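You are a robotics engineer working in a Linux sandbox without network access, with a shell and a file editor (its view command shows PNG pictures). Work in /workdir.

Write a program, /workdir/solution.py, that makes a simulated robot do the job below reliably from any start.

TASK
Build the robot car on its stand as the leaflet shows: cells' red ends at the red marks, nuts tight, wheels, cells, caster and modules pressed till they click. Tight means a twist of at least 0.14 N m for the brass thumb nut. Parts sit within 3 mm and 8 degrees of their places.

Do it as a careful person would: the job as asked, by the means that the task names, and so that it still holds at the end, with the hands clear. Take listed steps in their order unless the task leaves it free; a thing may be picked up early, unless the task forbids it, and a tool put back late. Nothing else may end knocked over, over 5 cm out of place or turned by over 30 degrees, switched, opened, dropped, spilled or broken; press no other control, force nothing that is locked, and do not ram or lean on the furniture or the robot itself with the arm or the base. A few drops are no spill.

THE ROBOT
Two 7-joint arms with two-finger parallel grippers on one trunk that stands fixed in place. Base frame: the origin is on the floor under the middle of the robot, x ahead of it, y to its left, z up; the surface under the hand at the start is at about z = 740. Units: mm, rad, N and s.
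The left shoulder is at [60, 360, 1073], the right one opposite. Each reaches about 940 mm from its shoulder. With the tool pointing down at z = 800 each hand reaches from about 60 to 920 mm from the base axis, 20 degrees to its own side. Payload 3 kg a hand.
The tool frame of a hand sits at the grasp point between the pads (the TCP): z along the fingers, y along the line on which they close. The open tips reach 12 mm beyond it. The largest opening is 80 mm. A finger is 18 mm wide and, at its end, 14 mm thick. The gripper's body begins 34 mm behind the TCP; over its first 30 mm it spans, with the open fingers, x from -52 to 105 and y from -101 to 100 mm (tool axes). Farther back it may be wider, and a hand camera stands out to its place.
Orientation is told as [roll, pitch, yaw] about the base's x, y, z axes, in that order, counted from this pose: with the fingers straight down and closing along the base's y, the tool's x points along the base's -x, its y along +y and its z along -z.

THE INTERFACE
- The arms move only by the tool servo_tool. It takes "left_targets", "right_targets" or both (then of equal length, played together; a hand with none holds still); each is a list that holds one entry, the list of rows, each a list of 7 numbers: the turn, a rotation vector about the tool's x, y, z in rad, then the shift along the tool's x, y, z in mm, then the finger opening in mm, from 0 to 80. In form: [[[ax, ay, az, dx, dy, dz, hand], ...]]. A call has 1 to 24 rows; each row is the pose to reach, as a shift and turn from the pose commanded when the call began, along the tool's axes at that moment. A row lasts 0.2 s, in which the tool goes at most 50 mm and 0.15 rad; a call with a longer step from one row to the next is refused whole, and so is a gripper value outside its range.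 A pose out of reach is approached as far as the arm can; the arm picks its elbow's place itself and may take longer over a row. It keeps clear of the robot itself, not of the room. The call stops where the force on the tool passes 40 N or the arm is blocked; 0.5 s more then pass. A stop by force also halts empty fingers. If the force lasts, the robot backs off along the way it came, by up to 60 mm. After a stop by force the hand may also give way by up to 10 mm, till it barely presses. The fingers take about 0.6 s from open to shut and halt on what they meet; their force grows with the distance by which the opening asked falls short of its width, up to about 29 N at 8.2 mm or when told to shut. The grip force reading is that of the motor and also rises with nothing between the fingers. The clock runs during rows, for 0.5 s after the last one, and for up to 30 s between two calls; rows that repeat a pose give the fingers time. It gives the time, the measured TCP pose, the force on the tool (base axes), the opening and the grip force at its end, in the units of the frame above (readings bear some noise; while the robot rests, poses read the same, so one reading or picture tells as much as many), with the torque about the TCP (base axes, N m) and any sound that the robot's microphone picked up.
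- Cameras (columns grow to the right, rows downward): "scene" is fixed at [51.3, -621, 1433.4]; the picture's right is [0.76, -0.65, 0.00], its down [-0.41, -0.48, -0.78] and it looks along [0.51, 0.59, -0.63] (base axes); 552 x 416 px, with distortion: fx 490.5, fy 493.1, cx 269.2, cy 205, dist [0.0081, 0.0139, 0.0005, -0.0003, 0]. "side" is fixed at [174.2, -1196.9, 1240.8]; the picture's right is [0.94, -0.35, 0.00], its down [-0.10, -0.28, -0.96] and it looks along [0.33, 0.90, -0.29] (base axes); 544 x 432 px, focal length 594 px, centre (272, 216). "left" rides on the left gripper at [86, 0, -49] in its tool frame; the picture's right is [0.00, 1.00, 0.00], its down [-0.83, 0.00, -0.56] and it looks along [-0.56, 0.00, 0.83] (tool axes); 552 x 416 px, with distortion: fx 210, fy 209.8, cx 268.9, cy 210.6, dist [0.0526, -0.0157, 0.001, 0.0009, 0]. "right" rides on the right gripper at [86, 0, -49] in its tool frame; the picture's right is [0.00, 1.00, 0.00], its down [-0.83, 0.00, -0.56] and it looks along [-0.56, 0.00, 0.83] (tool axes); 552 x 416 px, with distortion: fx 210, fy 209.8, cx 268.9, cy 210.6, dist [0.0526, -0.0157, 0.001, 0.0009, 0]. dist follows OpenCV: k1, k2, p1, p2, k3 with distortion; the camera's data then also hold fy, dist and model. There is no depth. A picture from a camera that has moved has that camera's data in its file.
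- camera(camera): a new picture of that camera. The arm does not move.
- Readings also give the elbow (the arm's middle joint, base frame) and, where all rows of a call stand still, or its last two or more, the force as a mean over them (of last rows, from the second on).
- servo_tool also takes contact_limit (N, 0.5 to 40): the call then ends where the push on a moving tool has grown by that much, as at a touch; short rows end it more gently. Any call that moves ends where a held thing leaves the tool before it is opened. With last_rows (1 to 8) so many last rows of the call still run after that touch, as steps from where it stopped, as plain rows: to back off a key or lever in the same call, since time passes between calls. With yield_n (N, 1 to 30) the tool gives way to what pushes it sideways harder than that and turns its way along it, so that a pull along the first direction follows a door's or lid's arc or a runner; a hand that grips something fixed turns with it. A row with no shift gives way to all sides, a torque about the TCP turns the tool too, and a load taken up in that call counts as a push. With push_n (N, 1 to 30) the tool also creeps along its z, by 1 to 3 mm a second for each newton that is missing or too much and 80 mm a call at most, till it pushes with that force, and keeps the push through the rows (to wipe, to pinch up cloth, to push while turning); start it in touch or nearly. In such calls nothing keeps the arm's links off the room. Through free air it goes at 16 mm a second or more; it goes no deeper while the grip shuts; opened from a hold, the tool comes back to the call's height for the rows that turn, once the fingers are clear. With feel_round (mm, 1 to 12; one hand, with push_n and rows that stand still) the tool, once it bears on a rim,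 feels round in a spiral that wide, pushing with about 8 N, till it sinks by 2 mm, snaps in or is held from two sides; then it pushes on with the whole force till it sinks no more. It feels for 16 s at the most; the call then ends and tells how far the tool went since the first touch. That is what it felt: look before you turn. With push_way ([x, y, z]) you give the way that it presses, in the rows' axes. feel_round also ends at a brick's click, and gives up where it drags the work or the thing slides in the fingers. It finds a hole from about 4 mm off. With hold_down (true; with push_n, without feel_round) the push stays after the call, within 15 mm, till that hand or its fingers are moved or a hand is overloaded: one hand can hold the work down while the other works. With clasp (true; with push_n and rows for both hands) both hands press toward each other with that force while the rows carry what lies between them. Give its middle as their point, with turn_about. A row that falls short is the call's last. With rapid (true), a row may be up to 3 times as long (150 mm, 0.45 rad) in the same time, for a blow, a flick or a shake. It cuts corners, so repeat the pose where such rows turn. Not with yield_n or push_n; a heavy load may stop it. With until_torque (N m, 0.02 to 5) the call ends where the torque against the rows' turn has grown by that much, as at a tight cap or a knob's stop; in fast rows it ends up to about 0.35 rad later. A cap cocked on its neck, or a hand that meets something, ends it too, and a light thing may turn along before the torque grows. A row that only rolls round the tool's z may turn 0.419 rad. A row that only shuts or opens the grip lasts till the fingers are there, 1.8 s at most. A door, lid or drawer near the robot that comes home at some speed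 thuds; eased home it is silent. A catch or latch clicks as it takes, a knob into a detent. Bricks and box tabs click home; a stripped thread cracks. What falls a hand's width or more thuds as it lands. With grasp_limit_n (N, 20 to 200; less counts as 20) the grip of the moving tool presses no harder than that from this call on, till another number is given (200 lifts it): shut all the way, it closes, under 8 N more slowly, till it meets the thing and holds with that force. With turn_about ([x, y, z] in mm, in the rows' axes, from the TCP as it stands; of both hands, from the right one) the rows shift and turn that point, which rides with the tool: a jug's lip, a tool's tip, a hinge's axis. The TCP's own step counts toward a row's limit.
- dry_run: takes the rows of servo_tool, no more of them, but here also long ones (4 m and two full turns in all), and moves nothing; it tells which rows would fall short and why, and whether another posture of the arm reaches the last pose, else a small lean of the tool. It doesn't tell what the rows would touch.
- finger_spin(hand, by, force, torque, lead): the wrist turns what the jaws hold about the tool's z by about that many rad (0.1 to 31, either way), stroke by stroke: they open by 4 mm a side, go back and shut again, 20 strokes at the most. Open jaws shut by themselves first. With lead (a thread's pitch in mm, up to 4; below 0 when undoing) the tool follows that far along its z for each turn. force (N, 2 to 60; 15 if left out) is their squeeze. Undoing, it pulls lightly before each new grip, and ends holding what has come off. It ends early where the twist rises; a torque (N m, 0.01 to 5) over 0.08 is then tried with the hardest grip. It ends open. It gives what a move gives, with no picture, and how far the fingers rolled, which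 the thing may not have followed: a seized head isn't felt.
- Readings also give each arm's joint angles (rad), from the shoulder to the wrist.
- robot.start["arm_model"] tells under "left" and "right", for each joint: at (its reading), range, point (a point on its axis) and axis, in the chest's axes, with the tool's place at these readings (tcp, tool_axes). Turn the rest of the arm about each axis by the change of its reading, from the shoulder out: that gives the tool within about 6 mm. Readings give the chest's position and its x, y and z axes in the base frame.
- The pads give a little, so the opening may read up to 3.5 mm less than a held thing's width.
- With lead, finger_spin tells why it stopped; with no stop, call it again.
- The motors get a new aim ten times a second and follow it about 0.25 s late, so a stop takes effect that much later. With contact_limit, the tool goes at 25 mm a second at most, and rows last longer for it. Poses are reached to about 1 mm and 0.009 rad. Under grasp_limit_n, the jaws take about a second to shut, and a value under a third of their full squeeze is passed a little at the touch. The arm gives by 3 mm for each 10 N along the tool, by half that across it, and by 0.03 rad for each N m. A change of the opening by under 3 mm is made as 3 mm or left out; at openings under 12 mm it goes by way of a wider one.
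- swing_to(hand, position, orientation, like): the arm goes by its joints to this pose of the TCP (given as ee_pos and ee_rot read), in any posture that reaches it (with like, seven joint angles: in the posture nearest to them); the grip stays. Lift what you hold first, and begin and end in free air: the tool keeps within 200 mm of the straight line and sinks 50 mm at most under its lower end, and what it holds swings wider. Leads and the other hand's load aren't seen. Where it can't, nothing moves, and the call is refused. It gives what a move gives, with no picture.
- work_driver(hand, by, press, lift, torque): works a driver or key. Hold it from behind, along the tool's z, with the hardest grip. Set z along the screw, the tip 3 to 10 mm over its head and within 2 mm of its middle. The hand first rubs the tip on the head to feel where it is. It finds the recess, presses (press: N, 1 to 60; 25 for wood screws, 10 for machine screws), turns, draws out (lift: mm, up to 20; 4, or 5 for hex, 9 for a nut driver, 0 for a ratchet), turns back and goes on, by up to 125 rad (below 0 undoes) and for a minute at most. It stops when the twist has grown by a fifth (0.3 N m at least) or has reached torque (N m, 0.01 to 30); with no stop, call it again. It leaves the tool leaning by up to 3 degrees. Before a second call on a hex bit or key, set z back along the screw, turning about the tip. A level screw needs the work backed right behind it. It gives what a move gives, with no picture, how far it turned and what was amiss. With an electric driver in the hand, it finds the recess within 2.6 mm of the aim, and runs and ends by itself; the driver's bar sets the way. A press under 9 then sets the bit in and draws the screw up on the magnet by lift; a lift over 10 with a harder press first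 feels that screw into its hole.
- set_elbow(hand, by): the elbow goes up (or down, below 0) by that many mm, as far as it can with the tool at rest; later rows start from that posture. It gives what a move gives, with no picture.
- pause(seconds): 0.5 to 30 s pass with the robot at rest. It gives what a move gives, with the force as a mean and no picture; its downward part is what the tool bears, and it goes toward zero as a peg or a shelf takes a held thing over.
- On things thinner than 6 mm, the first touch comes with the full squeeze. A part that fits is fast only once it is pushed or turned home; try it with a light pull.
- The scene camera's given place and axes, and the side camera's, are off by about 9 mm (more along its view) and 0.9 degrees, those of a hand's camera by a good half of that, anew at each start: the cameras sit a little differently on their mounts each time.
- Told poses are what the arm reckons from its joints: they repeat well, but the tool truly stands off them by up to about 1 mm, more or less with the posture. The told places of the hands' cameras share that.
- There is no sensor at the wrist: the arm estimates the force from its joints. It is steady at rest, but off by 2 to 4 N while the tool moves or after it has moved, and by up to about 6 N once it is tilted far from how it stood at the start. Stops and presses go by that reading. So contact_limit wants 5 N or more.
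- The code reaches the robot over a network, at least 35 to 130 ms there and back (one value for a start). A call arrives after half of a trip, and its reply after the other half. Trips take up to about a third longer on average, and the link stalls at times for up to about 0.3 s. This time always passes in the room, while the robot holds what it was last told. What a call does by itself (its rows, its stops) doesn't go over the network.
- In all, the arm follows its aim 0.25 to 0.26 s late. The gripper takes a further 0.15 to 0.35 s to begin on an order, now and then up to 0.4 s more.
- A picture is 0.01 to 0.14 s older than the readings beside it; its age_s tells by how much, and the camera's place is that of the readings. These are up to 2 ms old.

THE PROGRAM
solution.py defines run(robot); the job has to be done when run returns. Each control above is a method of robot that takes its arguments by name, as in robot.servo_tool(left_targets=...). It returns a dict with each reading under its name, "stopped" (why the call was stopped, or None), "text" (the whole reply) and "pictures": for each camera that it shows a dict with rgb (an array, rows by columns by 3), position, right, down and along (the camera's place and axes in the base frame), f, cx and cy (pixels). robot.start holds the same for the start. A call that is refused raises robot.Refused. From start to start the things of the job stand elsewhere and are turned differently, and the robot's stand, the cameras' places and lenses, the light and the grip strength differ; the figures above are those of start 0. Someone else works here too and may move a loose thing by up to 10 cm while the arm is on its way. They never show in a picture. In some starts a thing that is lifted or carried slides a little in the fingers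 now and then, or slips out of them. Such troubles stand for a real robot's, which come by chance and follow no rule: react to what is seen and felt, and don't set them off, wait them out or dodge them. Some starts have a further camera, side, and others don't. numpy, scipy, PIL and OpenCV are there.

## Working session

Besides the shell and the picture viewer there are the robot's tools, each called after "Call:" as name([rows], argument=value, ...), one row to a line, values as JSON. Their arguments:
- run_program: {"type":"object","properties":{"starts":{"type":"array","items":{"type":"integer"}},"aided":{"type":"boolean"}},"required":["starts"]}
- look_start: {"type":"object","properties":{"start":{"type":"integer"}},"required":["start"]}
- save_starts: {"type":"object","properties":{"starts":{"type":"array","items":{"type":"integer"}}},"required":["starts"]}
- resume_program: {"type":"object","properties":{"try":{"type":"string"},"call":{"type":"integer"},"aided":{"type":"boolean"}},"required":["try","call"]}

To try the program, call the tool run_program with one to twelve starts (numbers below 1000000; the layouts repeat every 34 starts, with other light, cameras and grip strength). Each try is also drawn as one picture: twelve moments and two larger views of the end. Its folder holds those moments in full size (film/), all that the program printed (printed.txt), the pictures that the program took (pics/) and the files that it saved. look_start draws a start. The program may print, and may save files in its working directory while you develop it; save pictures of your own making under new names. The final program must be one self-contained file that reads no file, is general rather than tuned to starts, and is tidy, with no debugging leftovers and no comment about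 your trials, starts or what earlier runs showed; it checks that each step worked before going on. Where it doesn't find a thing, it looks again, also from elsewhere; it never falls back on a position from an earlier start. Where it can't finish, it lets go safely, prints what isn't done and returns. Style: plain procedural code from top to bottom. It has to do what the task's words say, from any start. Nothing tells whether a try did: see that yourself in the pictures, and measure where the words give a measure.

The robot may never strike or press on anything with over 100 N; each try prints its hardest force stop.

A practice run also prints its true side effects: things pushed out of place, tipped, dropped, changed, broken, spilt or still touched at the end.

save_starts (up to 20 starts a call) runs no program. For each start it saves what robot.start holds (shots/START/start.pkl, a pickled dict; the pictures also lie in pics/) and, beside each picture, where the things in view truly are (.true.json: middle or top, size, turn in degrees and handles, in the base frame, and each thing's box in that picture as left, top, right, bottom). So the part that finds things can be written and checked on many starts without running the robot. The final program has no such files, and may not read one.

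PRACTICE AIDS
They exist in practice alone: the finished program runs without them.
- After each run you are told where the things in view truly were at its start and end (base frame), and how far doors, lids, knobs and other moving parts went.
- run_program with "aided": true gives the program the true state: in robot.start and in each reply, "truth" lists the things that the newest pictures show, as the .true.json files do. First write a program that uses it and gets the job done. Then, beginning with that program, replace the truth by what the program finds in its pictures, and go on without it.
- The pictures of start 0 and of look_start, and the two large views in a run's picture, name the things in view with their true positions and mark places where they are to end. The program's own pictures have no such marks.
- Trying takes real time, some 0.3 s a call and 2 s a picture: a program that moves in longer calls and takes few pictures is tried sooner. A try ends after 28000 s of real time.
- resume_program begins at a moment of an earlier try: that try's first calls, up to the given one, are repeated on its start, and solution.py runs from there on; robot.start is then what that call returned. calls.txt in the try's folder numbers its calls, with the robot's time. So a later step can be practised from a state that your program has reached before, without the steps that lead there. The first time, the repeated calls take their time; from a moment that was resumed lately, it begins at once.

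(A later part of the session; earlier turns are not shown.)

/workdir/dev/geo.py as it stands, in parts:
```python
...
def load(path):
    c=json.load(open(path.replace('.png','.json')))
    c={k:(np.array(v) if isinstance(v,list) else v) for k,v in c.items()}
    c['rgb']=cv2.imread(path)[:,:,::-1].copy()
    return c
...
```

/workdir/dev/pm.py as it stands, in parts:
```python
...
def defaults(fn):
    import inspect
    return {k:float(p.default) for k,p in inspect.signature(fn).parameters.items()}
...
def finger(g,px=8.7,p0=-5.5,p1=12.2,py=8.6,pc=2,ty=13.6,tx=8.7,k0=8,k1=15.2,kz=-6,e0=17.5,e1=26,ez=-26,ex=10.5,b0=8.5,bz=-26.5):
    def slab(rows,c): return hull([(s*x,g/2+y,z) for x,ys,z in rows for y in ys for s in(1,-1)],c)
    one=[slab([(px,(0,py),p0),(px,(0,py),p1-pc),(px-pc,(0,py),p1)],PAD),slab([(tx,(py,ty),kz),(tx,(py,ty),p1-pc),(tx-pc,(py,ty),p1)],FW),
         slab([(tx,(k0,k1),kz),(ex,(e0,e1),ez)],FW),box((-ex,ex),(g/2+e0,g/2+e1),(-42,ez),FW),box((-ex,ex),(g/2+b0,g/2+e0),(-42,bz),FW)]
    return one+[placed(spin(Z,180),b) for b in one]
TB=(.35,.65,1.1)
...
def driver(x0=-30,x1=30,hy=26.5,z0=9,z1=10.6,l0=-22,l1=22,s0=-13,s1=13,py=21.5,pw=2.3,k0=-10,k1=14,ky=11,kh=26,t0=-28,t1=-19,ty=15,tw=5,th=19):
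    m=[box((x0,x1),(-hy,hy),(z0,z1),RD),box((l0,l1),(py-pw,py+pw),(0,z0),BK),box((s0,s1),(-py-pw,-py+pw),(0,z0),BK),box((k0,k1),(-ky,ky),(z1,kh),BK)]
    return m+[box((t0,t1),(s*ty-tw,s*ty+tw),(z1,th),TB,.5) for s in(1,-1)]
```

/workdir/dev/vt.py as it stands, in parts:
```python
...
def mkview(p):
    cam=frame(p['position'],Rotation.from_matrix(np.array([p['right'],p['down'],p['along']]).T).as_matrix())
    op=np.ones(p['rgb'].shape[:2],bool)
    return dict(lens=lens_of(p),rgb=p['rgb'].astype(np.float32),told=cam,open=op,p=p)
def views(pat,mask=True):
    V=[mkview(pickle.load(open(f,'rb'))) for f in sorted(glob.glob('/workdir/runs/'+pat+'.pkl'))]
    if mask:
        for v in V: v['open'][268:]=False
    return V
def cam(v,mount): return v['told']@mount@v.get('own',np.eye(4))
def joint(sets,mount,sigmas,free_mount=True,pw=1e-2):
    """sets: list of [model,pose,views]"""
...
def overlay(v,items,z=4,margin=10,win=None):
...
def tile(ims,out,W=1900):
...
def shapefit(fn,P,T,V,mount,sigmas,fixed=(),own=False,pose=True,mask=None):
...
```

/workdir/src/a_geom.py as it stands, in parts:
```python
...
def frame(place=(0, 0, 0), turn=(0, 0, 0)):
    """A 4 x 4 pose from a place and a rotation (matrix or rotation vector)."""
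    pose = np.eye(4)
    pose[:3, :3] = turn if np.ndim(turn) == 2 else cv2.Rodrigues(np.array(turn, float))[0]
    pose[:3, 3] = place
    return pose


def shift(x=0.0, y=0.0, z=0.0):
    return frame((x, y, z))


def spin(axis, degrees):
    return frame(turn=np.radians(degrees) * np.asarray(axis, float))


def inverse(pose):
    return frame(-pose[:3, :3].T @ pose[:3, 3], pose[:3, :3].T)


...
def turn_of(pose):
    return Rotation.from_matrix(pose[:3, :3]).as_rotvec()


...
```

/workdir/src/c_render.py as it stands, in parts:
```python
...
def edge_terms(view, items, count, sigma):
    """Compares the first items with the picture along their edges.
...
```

```bash
cd /workdir/dev; export OMP_NUM_THREADS=1 OPENBLAS_NUM_THREADS=1; cat > t6.py <<'EOF'
from pm import *
R0=np.diag([-1.,1,-1])
for s in range(0,34,1):
    st=pickle.load(open(f'/workdir/shots/{s}/start.pkl','rb'));o=[]
    for h in('left','right'):
        N=inverse(frame(st[h+'_ee_pos'],Rotation.from_euler('xyz',st[h+'_ee_rot']).as_matrix()@R0))@mkview(st['pictures'][h])['told'];o+=[N[:3,3]]
    print(s,*o,st['left_ee_pos'],st['pictures']['left']['f'],st['pictures']['right']['f'],list(st['pictures']))
print({k:v for k,v in st['pictures']['left'].items() if k!='rgb'})
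EOF
python t6.py; head -5 ../runs/007_start4/calls.txt | cut -c1-300; ls ../runs/007_start4/pics | head -5; cat ../runs/007_start4/pics/*left.json | head -c 700
```

```text
0 [ 85.4   1.1 -48.9] [ 85.6   0.8 -48.3] [555.6, 207.8, 1038.4] 210.0 210.0 ['scene', 'right', 'left', 'side']
1 [ 85.3  -0.7 -48.8] [ 85.4   -0.37 -48.43] [506.0, 311.4, 1046.6] 210.0 210.0 ['scene', 'right', 'left', 'side']
2 [ 86.8   1.  -48.8] [ 86.7    0.57 -48.23] [627.6, 190.4, 1076.5] 210.0 210.0 ['scene', 'right', 'left', 'side']
3 [ 85.4    0.97 -48.9 ] [ 85.    0.6 -47.2] [478.8, 198.6, 1081.5] 210.0 210.0 ['scene', 'right', 'left', 'side']
4 [ 87.   -0.2 -48.8] [ 86.6  -0.3 -48.3] [634.0, 153.4, 1041.5] 210.0 210.0 ['scene', 'right', 'left', 'side']
5 [ 81.54   0.36 -44.02] [ 84.8  -0.1 -48. ] [463.5, 253.0, 1055.4] 210.0 210.0 ['scene', 'right', 'left', 'side']
6 [ 86.3  -1.1 -48.9] [ 86.3  -1.  -47.9] [611.9, 150.0, 1057.7] 210.0 210.0 ['scene', 'right', 'left', 'side']
7 [ 87.7   0.2 -48.7] [ 86.95  -0.07 -48.11] [481.8, 284.1, 1052.2] 210.0 210.0 ['scene', 'right', 'left', 'side']
8 [ 85.   -0.3 -49.1] [ 86.4  -0.2 -47.7] [492.1, 154.7, 1009.9] 210.0 210.0 ['scene', 'right', 'left', 'side']
9 [ 85.4   0.7 -48.6] [ 83.21   0.62 -44.97] [615.2, 316.5, 1068.8] 210.0 210.0 ['scene', 'right', 'left', 'side']
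10 [ 87.5    0.67 -49.1 ] [ 86.9    0.08 -48.1 ] [581.4, 239.5, 1013.9] 210.0 210.0 ['scene', 'right', 'left', 'side']
11 [ 86.8  -0.9 -48.8] [ 86.2  -0.7 -48. ] [552.7, 282.1, 1078.1] 210.0 210.0 ['scene', 'right', 'left', 'side']
12 [ 85.2  -0.1 -48.8] [ 85.2   0.2 -48.6] [500.0, 128.9, 1091.0] 210.0 210.0 ['scene', 'right', 'left', 'side']
13 [ 87.3  -0.5 -48.8] [ 86.9   -0.77 -48.1 ] [570.6, 139.5, 1000.9] 210.0 210.0 ['scene', 'right', 'left', 'side']
14 [ 86.7  -0.6 -49.1] [ 86.16  -0.8  -48.46] [473.3, 220.5, 1030.7] 210.0 210.0 ['scene', 'right', 'left', 'side']
15 [ 85.2   0.8 -48.9] [ 85.6   0.4 -48.1] [603.5, 205.7, 1069.9] 210.0 210.0 ['scene', 'right', 'left', 'side']
16 [ 86.9  -0.3 -48.8] [ 86.9   -0.43 -48.1 ] [590.3, 245.8, 1015.5] 210.0 210.0 ['scene', 'right', 'left', 'side']
17 [ 86.3   -1.33 -48.7 ] [ 86.1   -0.55 -48.  ] [610.9, 232.6, 1102.6] 210.0 210.0 ['scene', 'right', 'left', 'side']
18 [ 85.4  -0.9 -48.6] [ 85.2   -0.53 -48.  ] [618.2, 300.9, 1017.8] 210.0 210.0 ['scene', 'right', 'left', 'side']
19 [ 86.8   0.8 -48.9] [ 86.7    0.43 -48.5 ] [500.7, 291.1, 1074.2] 210.0 210.0 ['scene', 'right', 'left', 'side']
20 [ 85.2    0.86 -49.03] [ 85.5   0.7 -48.1] [593.3, 370.3, 1029.4] 210.0 210.0 ['scene', 'right', 'left', 'side']
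21 [ 85.1   0.1 -48.6] [ 85.5    0.09 -47.9 ] [458.2, 254.5, 1061.3] 210.0 210.0 ['scene', 'right', 'left', 'side']
22 [ 85.    0.4 -48.9] [ 85.2   0.6 -48.4] [564.0, 227.8, 1085.9] 210.0 210.0 ['scene', 'right', 'left', 'side']
23 [ 85.1    0.25 -48.93] [ 85.3   0.5 -48.4] [631.9, 292.0, 1052.7] 210.0 210.0 ['scene', 'right', 'left', 'side']
24 [ 87.4   0.6 -49. ] [ 86.7   0.2 -47.9] [510.4, 138.8, 1102.1] 210.0 210.0 ['scene', 'right', 'left', 'side']
25 [ 84.9    0.47 -48.9 ] [ 85.4   0.6 -48.3] [538.8, 172.4, 1072.6] 210.0 210.0 ['scene', 'right', 'left', 'side']
26 [ 86.3   0.7 -48.6] [ 86.3    0.57 -48.6 ] [642.8, 197.8, 1090.9] 210.0 210.0 ['scene', 'right', 'left', 'side']
27 [ 85.9   -1.03 -48.9 ] [ 86.1   -0.93 -48.  ] [548.2, 137.0, 1096.5] 210.0 210.0 ['scene', 'right', 'left', 'side']
28 [ 87.3   0.1 -49. ] [ 86.   -0.4 -46.9] [585.7, 362.7, 1101.0] 210.0 210.0 ['scene', 'right', 'left', 'side']
29 [ 86.7   -1.02 -49.  ] [ 86.6   -1.01 -48.3 ] [540.8, 191.0, 1052.7] 210.0 210.0 ['scene', 'right', 'left', 'side']
30 [ 87.3   -0.44 -48.7 ] [ 86.9  -0.5 -48.1] [492.8, 200.8, 1096.9] 210.0 210.0 ['scene', 'right', 'left', 'side']
31 [ 85.4  -1.3 -49.1] [ 85.7   -0.73 -48.  ] [500.9, 142.4, 1025.3] 210.0 210.0 ['scene', 'right', 'left', 'side']
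32 [ 86.3   -1.1  -48.93] [ 85.9  -1.  -48.2] [680.2, 115.5, 1088.4] 210.0 210.0 ['scene', 'right', 'left', 'side']
33 [ 85.2   -0.47 -48.7 ] [ 85.2    0.07 -48.3 ] [485.4, 220.4, 1001.0] 210.0 210.0 ['scene', 'right', 'left', 'side']
{'position': array([ 400.2,  220.1, 1049.7]), 'right': array([0., 1., 0.]), 'down': array([ 0.83, -0.  ,  0.56]), 'along': array([ 0.56,  0.  , -0.83]), 'f': 210.0, 'cx': 268.9, 'cy': 210.6, 'fy': 209.8, 'dist': array([ 0.05, -0.02,  0.  ,  0.  ,  0.  ]), 'model': 'radial', 'age_s': 0.045}
1 1.9 s servo_tool
2 3.5 s servo_tool
3 7.7 s swing_to
4 12.0 s swing_to
5 12.1 s camera
000_left.json
000_left.png
000_right.json
000_right.png
000_scene.json
{"position": [547.0, 153.2, 1090.3], "right": [-0.0005, 1.0, -0.0011], "down": [0.8267, 0.0011, 0.5626], "along": [0.5626, -0.0007, -0.8267], "f": 210.0, "cx": 268.9, "cy": 210.6, "fy": 209.8, "dist": [0.0526, -0.0157, 0.001, 0.0009, 0], "model": "radial", "age_s": 0.039}{"position": [478.5, 163.0, 935.9], "right": [1.0, 0.0003, 0.0019], "down": [-0.002, 0.0082, 1.0], "along": [0.0002, -1.0, 0.0082], "f": 210.0, "cx": 268.9, "cy": 210.6, "fy": 209.8, "dist": [0.0526, -0.0157, 0.001, 0.0009, 0], "model": "radial", "age_s": 0.022}{"position": [478.6, 109.0, 899.8], "right": [1.0, 0.0009, -0.0029], "down": [0.0029, -0.0006, 1.0], "along": [0.0009, -1.0, -0.0006], "f": 210.0, "cx": 268.9, "cy": 
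```

```bash
cd /workdir; python - <<'EOF'
import cv2,numpy as np
a=[cv2.imread(f).astype(float) for f in ('runs/006_start4/pics/000_left.png','runs/007_start4/pics/000_left.png','runs/005_start4/pics/000_left.png','shots/4/pics/000_left.png')]
print([np.abs(x-a[0])[280:].mean() for x in a])
EOF
cd dev; export OMP_NUM_THREADS=1 OPENBLAS_NUM_THREADS=1; cat > t6.py <<'EOF'
from pm import *
m,Pc,T=pickle.load(open('fit4c.pkl','rb'))
N=frame((86,0,-49),np.array([[0,1,0],[-.8268,0,-.5625],[-.5625,0,.8268]]).T);N[:3,:3]=Rotation.from_matrix(N[:3,:3]).as_matrix()
A=views('006_start4/*_caster',False)[::2]+views('006_start4/*_chassis',False)[::3]
fs=sorted(glob.glob('/workdir/runs/007_start4/*.pkl'));PS=[pickle.load(open(f,'rb')) for f in fs]
B=[mkview(PS[k]) for k in (0,5,10,15,20,25)]
for v in A+B: v['told']=N;v['open'][400:]=False
P=dict(px=8.7,p0=-5.5,p1=12.3,py=8.9,pc=2,ty=13.6,tx=8.6,k0=8.5,k1=16,kz=-5.5,e0=18,e1=26,ez=-22.8,ex=10.3,b0=12.6,bz=-22.8)
P1,_=shapefit(lambda **k:finger(80,**k),P,np.eye(4),A,m,[1.2,1,.8],pose=False,fixed=('pc',))
P2,_=shapefit(lambda **k:finger(13.8,**k),P,np.eye(4),B,m,[1.2,1,.8],pose=False,fixed=('pc',))
for g,V in((80,A),(13.8,B)):
    S=[[finger(g,**P),np.eye(4),V]];_,ag=joint(S,m,[2,1.4,1,1],False,1.);print(ag,S[0][1][:3,3],np.degrees(turn_of(S[0][1])))
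tile([overlay(v,[(finger(g,**P),inverse(cam(v,m)))],4,6) for g,v in ((80,A[0]),(13.8,B[-1]),(13.8,B[0]))],'b',2100)
EOF
python t6.py
```

```text
[np.float64(0.0), np.float64(0.0), np.float64(0.0), np.float64(0.0)]
px=8.60 p0=-5.47 p1=11.53 py=9.47 pc=2.00 ty=14.03 tx=8.92 k0=7.94 k1=15.55 kz=-5.80 e0=17.68 e1=25.46 ez=-22.80 ex=10.27 b0=11.37 bz=-23.83
px=8.81 p0=-5.33 p1=11.30 py=9.37 pc=2.00 ty=14.10 tx=8.93 k0=7.93 k1=15.59 kz=-5.75 e0=17.74 e1=25.39 ez=-22.68 ex=9.98 b0=11.92 bz=-22.69
[0.6] [-0.15 -0.16  0.06] [-0.21  1.19 -0.41]
[0.63] [-2.02  0.15  0.94] [-0.19 -0.04 -0.52]
```

View /workdir/v/b.png

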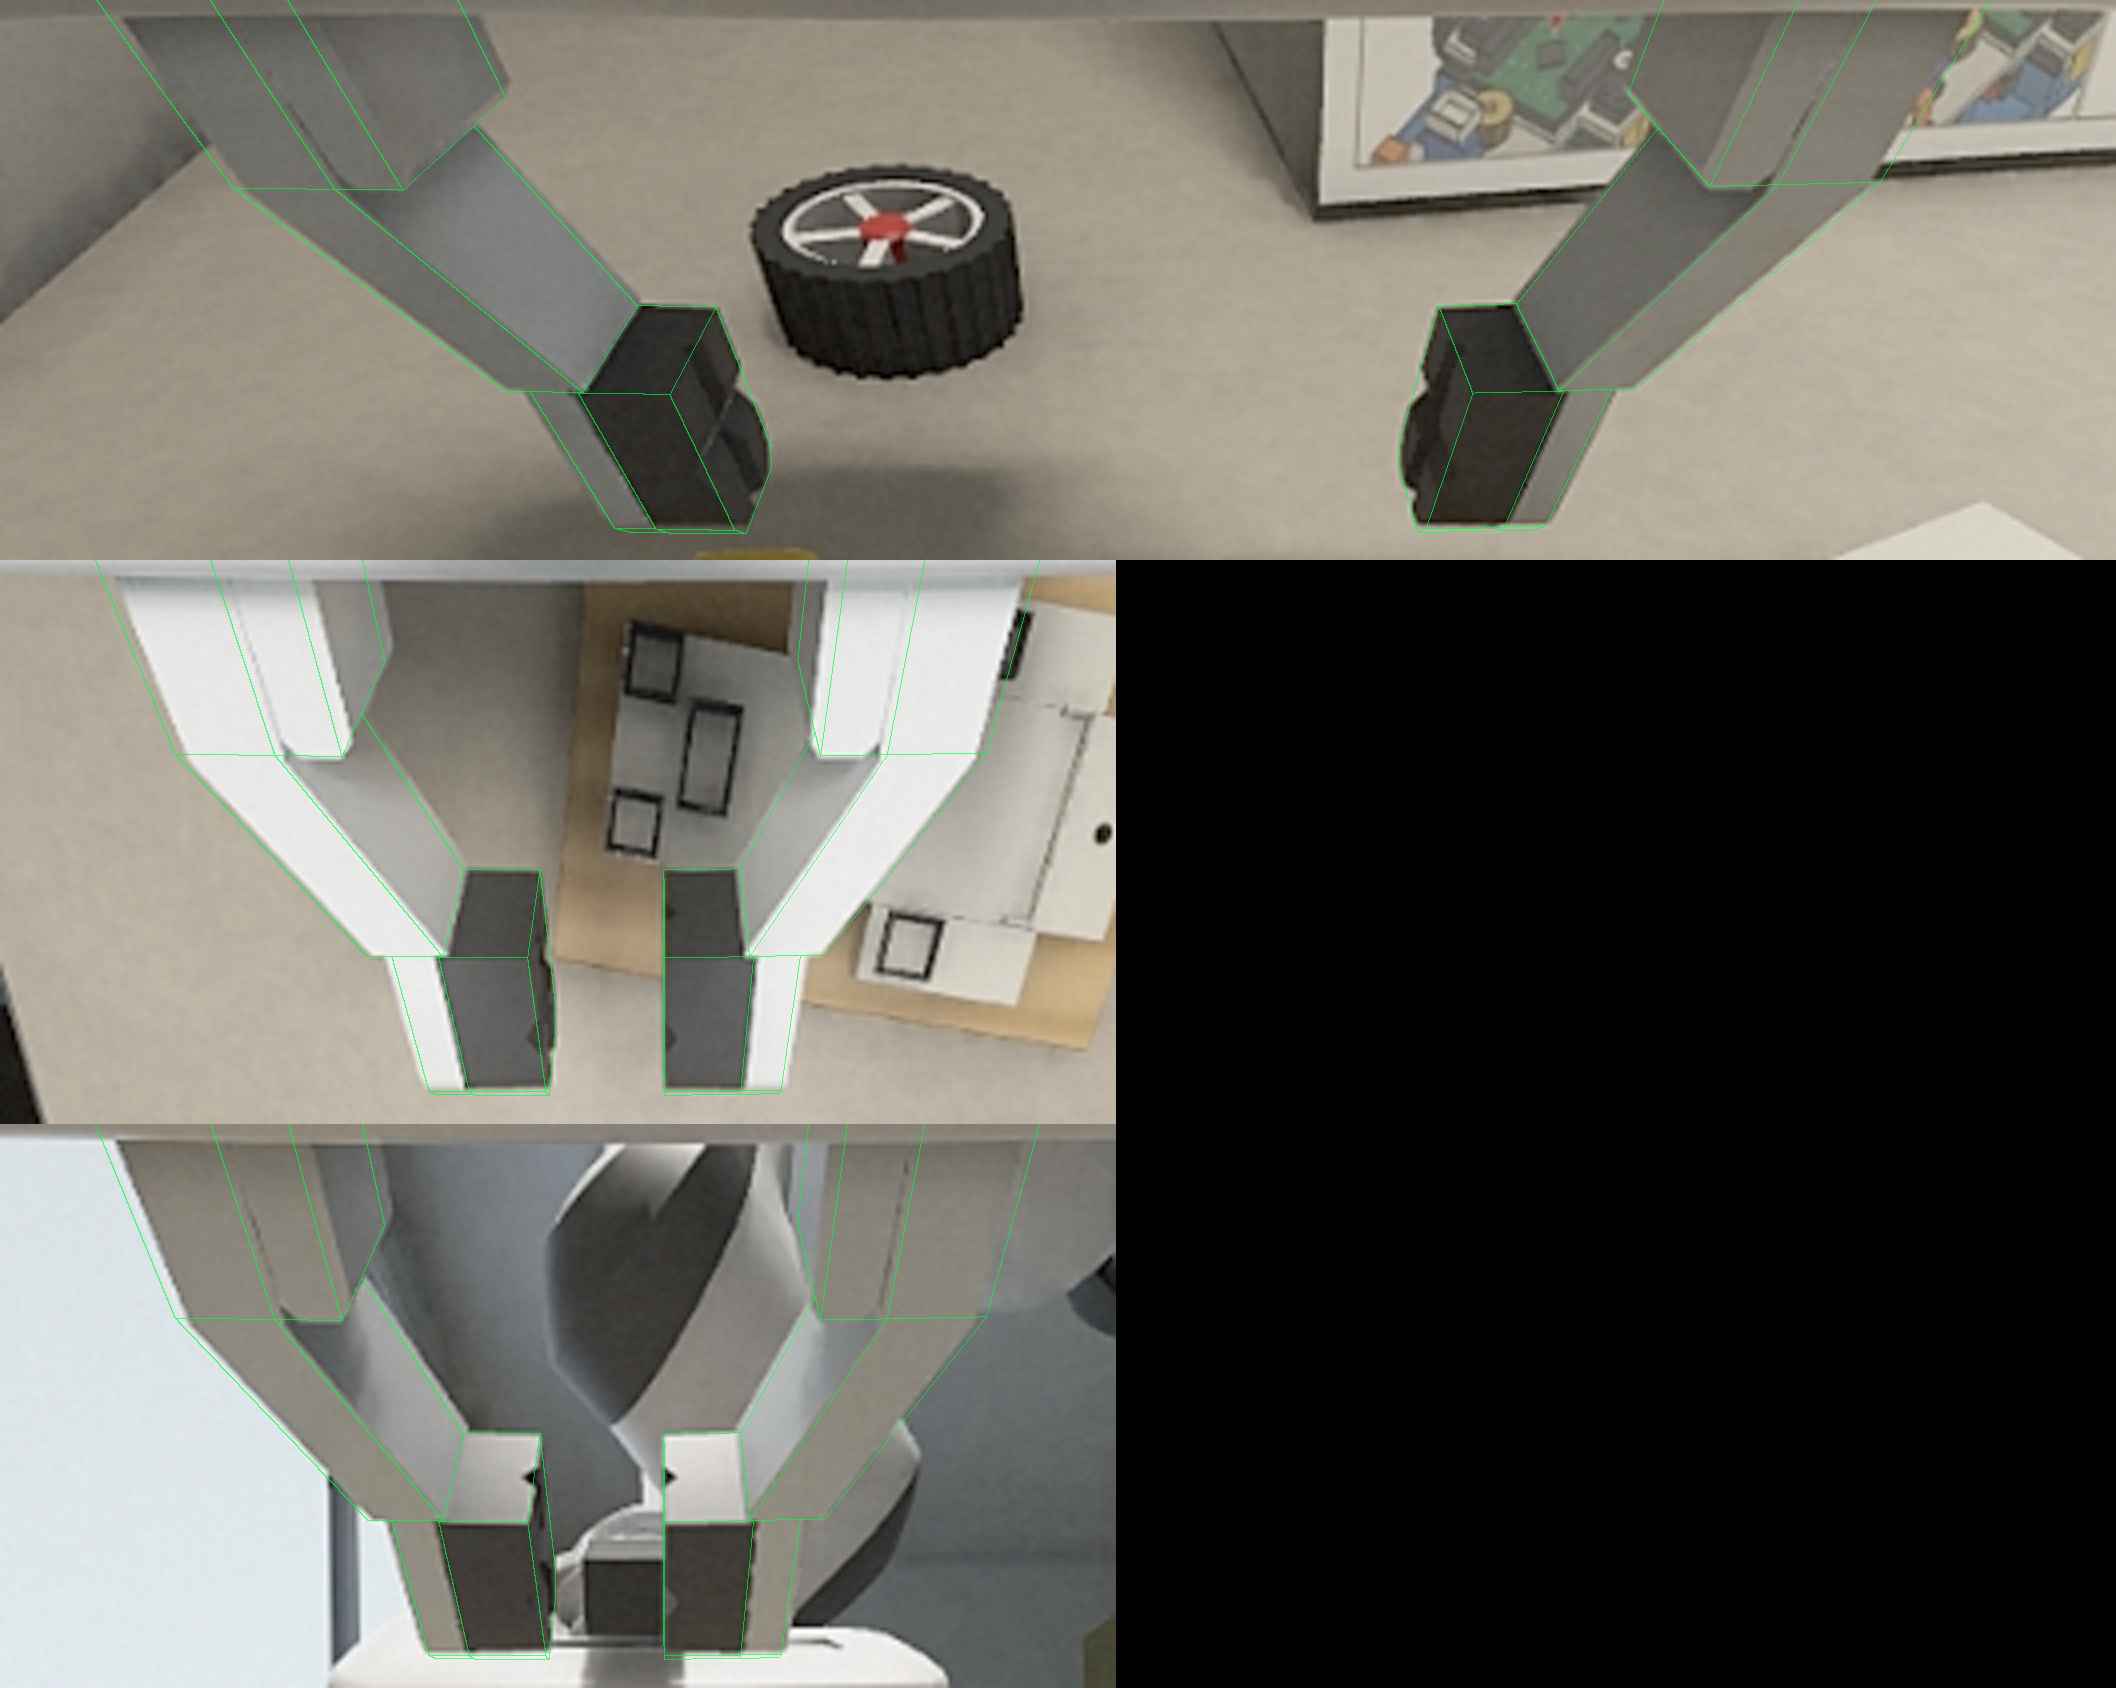

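```bash
cd /workdir/dev; export OMP_NUM_THREADS=1 OPENBLAS_NUM_THREADS=1; cat >> pm.py <<'EOF'
N=frame((86,0,-49),Rotation.from_matrix(np.array([[0,1,0],[-.8268,0,-.5625],[-.5625,0,.8268]]).T).as_matrix())
PF=dict(px=8.7,p0=-5.45,p1=12.3,py=9.4,pc=3,ty=14.05,tx=8.9,k0=7.95,k1=15.55,kz=-5.78,e0=17.7,e1=25.4,ez=-22.75,ex=10.15,b0=11.8,bz=-23)
def fingermount(V,g=80,sig=(8,8,6,6,4,4,3,2,2,1.4,1,1)):
    m=np.eye(4);F=finger(g,**PF);pr=np.diag([1/36]*3+[1/.01**2]*3)*3
    for sg in sig:
        x=np.r_[m[:3,3],turn_of(m)];H=pr.copy();G=-pr@x;a=b=0
        for v in V:
            h,gg,a1,b1=edge_terms(v,[(F,inverse(N@m))],1,sg)[0];H+=h/len(V);G-=gg/len(V);a+=a1;b+=b1
        d=np.linalg.solve(H,G)*1.2;m=m@frame(d[:3],d[3:])
    return m,a/b
EOF
cat > t7.py <<'EOF'
from pm import *
A=views('005_start0/*_driver',False)
for v in A: v['open'][400:]=False
m0,ag=fingermount(A[::4]);print(m0[:3,3],np.degrees(turn_of(m0)),ag)
for pat in ('005_start5/*_motor','006_start4/*_caster'):
    A=views(pat,False)
    for v in A: v['open'][400:]=False
    for k in (0,1,2):
        m,ag=fingermount(A[k::5]);print(pat,m[:3,3],np.degrees(turn_of(m)),ag)
D=views('005_start0/*_driver')
P=dict(x0=-24,x1=24,hy=26,z0=9,z1=10.6,l0=-21.5,l1=21.5,s0=-13.5,s1=13.5,py=22,pw=2,k0=-8,k1=13,ky=11,kh=26,t0=-22,t1=-14,ty=16,tw=5,th=18)
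best=[]
for dx,dy in ((0,0),(4,-6),(0,-10),(-4,-4)):
    S=[[driver(**P),shift(512+dx,-175+dy,740)@spin(Z,188),D]];_,ag=joint(S,m0,[6,5,4,3,2,2,1.4,1],False);best.append((ag[0],S[0][1]));print(ag,S[0][1][:3,3])
T=max(best,key=lambda b:b[0])[1]
for r in range(2):
    P,T=shapefit(driver,P,T,D,m0,[2.5,2,1.6,1.2,1] if r==0 else [1.2,1,1],fixed=('x0',));S=[[driver(**P),T,D]];m0,ag=joint(S,m0,[1.4,1,1]);T=S[0][1];print(ag,m0[:3,3],np.degrees(turn_of(m0)),T[:3,3],np.degrees(turn_of(T)))
tile([overlay(D[i],[(driver(**P),inverse(cam(D[i],m0))@T)],3,8) for i in (0,2,3,4,5,11,12,13,14)],'a')
EOF
python t7.py
```

```text
[ 2.5   2.24 -8.02] [-0.21 -0.83 -0.26] 0.7481115533633893
005_start5/*_motor [-0.52 -5.87 -1.85] [ 0.26  0.13 -0.04] 0.824245170230653
005_start5/*_motor [ 3.09 15.88 -9.82] [12.56 -1.13  1.03] 0.23851571859310627
005_start5/*_motor [ 9.13  9.99 -6.97] [ 9.42 -4.09  1.01] 0.28441029979636107
006_start4/*_caster [-5.68 -2.66 -6.35] [0.27 0.06 0.22] 0.8094886218635491
006_start4/*_caster [-7.21 -1.69  3.28] [-1.55  3.21 -0.72] 0.32286581583861806
006_start4/*_caster [-10.56   1.93  -2.1 ] [ 0.79  2.89 -2.57] 0.43884399756004805
[0.08] [ 510.86 -173.55  740.42]
[0.09] [ 515.72 -181.41  740.76]
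[0.08] [ 511.05 -185.67  741.24]
[0.09] [ 507.16 -177.64  741.27]
x0=-24.00 x1=23.53 hy=25.83 z0=8.62 z1=10.84 l0=-21.01 l1=19.98 s0=-13.93 s1=12.92 py=21.53 pw=2.48 k0=-8.46 k1=12.51 ky=10.93 kh=25.93 t0=-22.55 t1=-14.23 ty=16.05 tw=5.32 th=17.93
[0.11] [ 2.69  1.81 -7.97] [-0.21 -0.94 -0.09] [ 515.43 -181.18  740.47] [  -0.03   -3.89 -174.99]
x0=-24.00 x1=23.35 hy=25.81 z0=8.43 z1=10.87 l0=-20.72 l1=19.40 s0=-14.06 s1=12.68 py=21.25 pw=2.77 k0=-8.73 k1=12.28 ky=10.94 kh=25.90 t0=-22.83 t1=-14.33 ty=16.08 tw=5.46 th=17.92
[0.11] [ 3.18  1.43 -7.85] [-0.15 -1.2   0.14] [ 515.44 -180.96  740.09] [   0.05   -3.63 -175.61]
```

View /workdir/v/a.png

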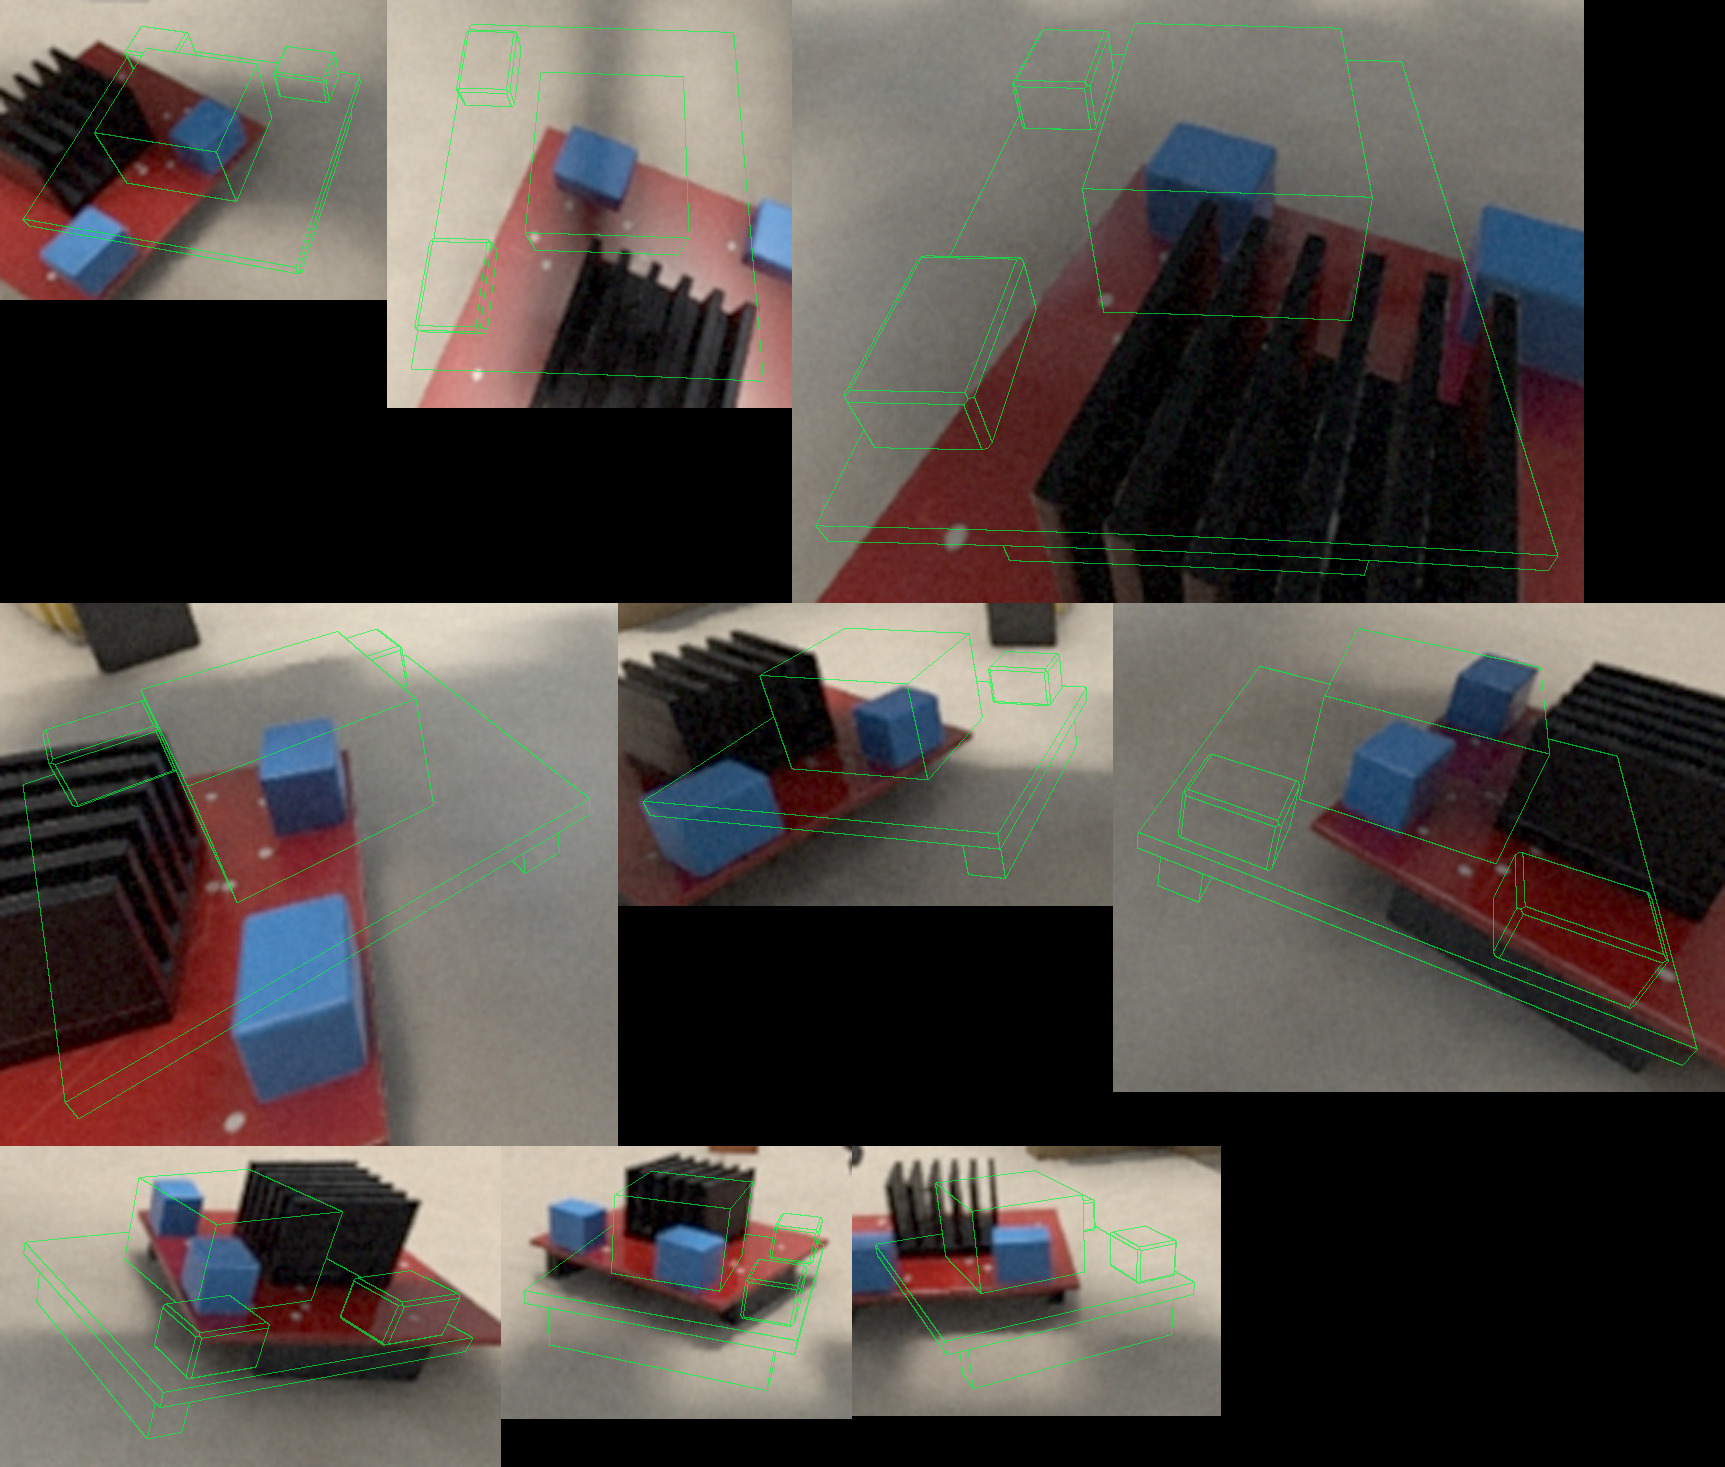

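```bash
cd /workdir/dev; export OMP_NUM_THREADS=1 OPENBLAS_NUM_THREADS=1; cat >> pm.py <<'EOF'
def driver(x0=-24,x1=24,hy=26,z0=9,z1=10.6,l0=-21.5,l1=21.5,s0=-13.5,s1=13.5,py=22,pw=2,k0=-8,k1=13,ky=10,kw=.7,kb=13,kh=26,t0=-22,t1=-14,ty=16,tw=5,th=18):
    m=[box((x0,x1),(-hy,hy),(z0,z1),RD),box((l0,l1),(py-pw,py+pw),(0,z0),BK),box((s0,s1),(-py-pw,-py+pw),(0,z0),BK),box((k0+.02,k1-.02),(-ky,ky),(z1,kb),BK)]
    m+=[box((k0,k1),(y-kw,y+kw),(z1,kh),BK) for y in np.linspace(-ky,ky,6)]
    return m+[box((t0,t1),(s*ty-tw,s*ty+tw),(z1,th),TB,.5) for s in(1,-1)]
EOF
cat > t7.py <<'EOF'
from pm import *
A=views('005_start0/*_driver',False)
for v in A: v['open'][400:]=False
m0,ag=fingermount(A[::4]);print(m0[:3,3],np.degrees(turn_of(m0)),ag)
D=views('005_start0/*_driver')
P=defaults(driver)
best=[]
for dx,dy in ((0,0),(4,-4),(0,6),(-5,-4),(-5,5),(5,5)):
    S=[[driver(**P),shift(502+dx,-168+dy,740)@spin(Z,82),D]];_,ag=joint(S,m0,[4,3,2,2,1.4,1],False);best.append((ag[0],S[0][1]));print(ag,S[0][1][:3,3])
T=max(best,key=lambda b:b[0])[1]
for r in range(2):
    P,T=shapefit(driver,P,T,D,m0,[2.5,2,1.6,1.2,1] if r==0 else [1.2,1,1],fixed=('x0',));S=[[driver(**P),T,D]];m0,ag=joint(S,m0,[1.4,1,1]);T=S[0][1];print(ag,m0[:3,3],np.degrees(turn_of(m0)),T[:3,3],np.degrees(turn_of(T)))
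tile([overlay(D[i],[(driver(**P),inverse(cam(D[i],m0))@T)],3,8) for i in (0,2,5,11,12,13,14)],'a')
EOF
python t7.py
```

```text
[ 2.5   2.24 -8.02] [-0.21 -0.83 -0.26] 0.7481115533633893
[0.25] [ 503.1  -165.98  740.02]
[0.19] [ 505.57 -170.66  740.68]
[0.27] [ 503.29 -160.67  740.05]
[0.15] [ 498.   -170.43  740.99]
[0.23] [ 497.83 -161.24  740.73]
[0.37] [ 505.55 -160.85  739.72]
x0=-24.00 x1=25.16 hy=25.82 z0=8.44 z1=9.80 l0=-21.89 l1=22.65 s0=-12.35 s1=14.34 py=21.34 pw=2.44 k0=-6.69 k1=13.26 ky=10.14 kw=0.74 kb=14.55 kh=25.74 t0=-21.52 t1=-13.45 ty=15.04 tw=5.48 th=18.68
[0.77] [ 2.18  1.97 -8.15] [-0.37 -0.7  -0.32] [ 505.13 -160.65  739.57] [-0.13  0.19 75.67]
x0=-24.00 x1=24.99 hy=25.77 z0=8.15 z1=9.62 l0=-21.81 l1=21.85 s0=-12.27 s1=14.16 py=21.40 pw=2.46 k0=-6.66 k1=13.14 ky=10.09 kw=0.73 kb=13.71 kh=25.62 t0=-21.69 t1=-13.63 ty=14.93 tw=5.49 th=18.79
[0.79] [ 2.2   2.   -8.01] [-0.36 -0.71 -0.32] [ 505.21 -160.56  739.69] [-0.01 -0.02 75.62]
```

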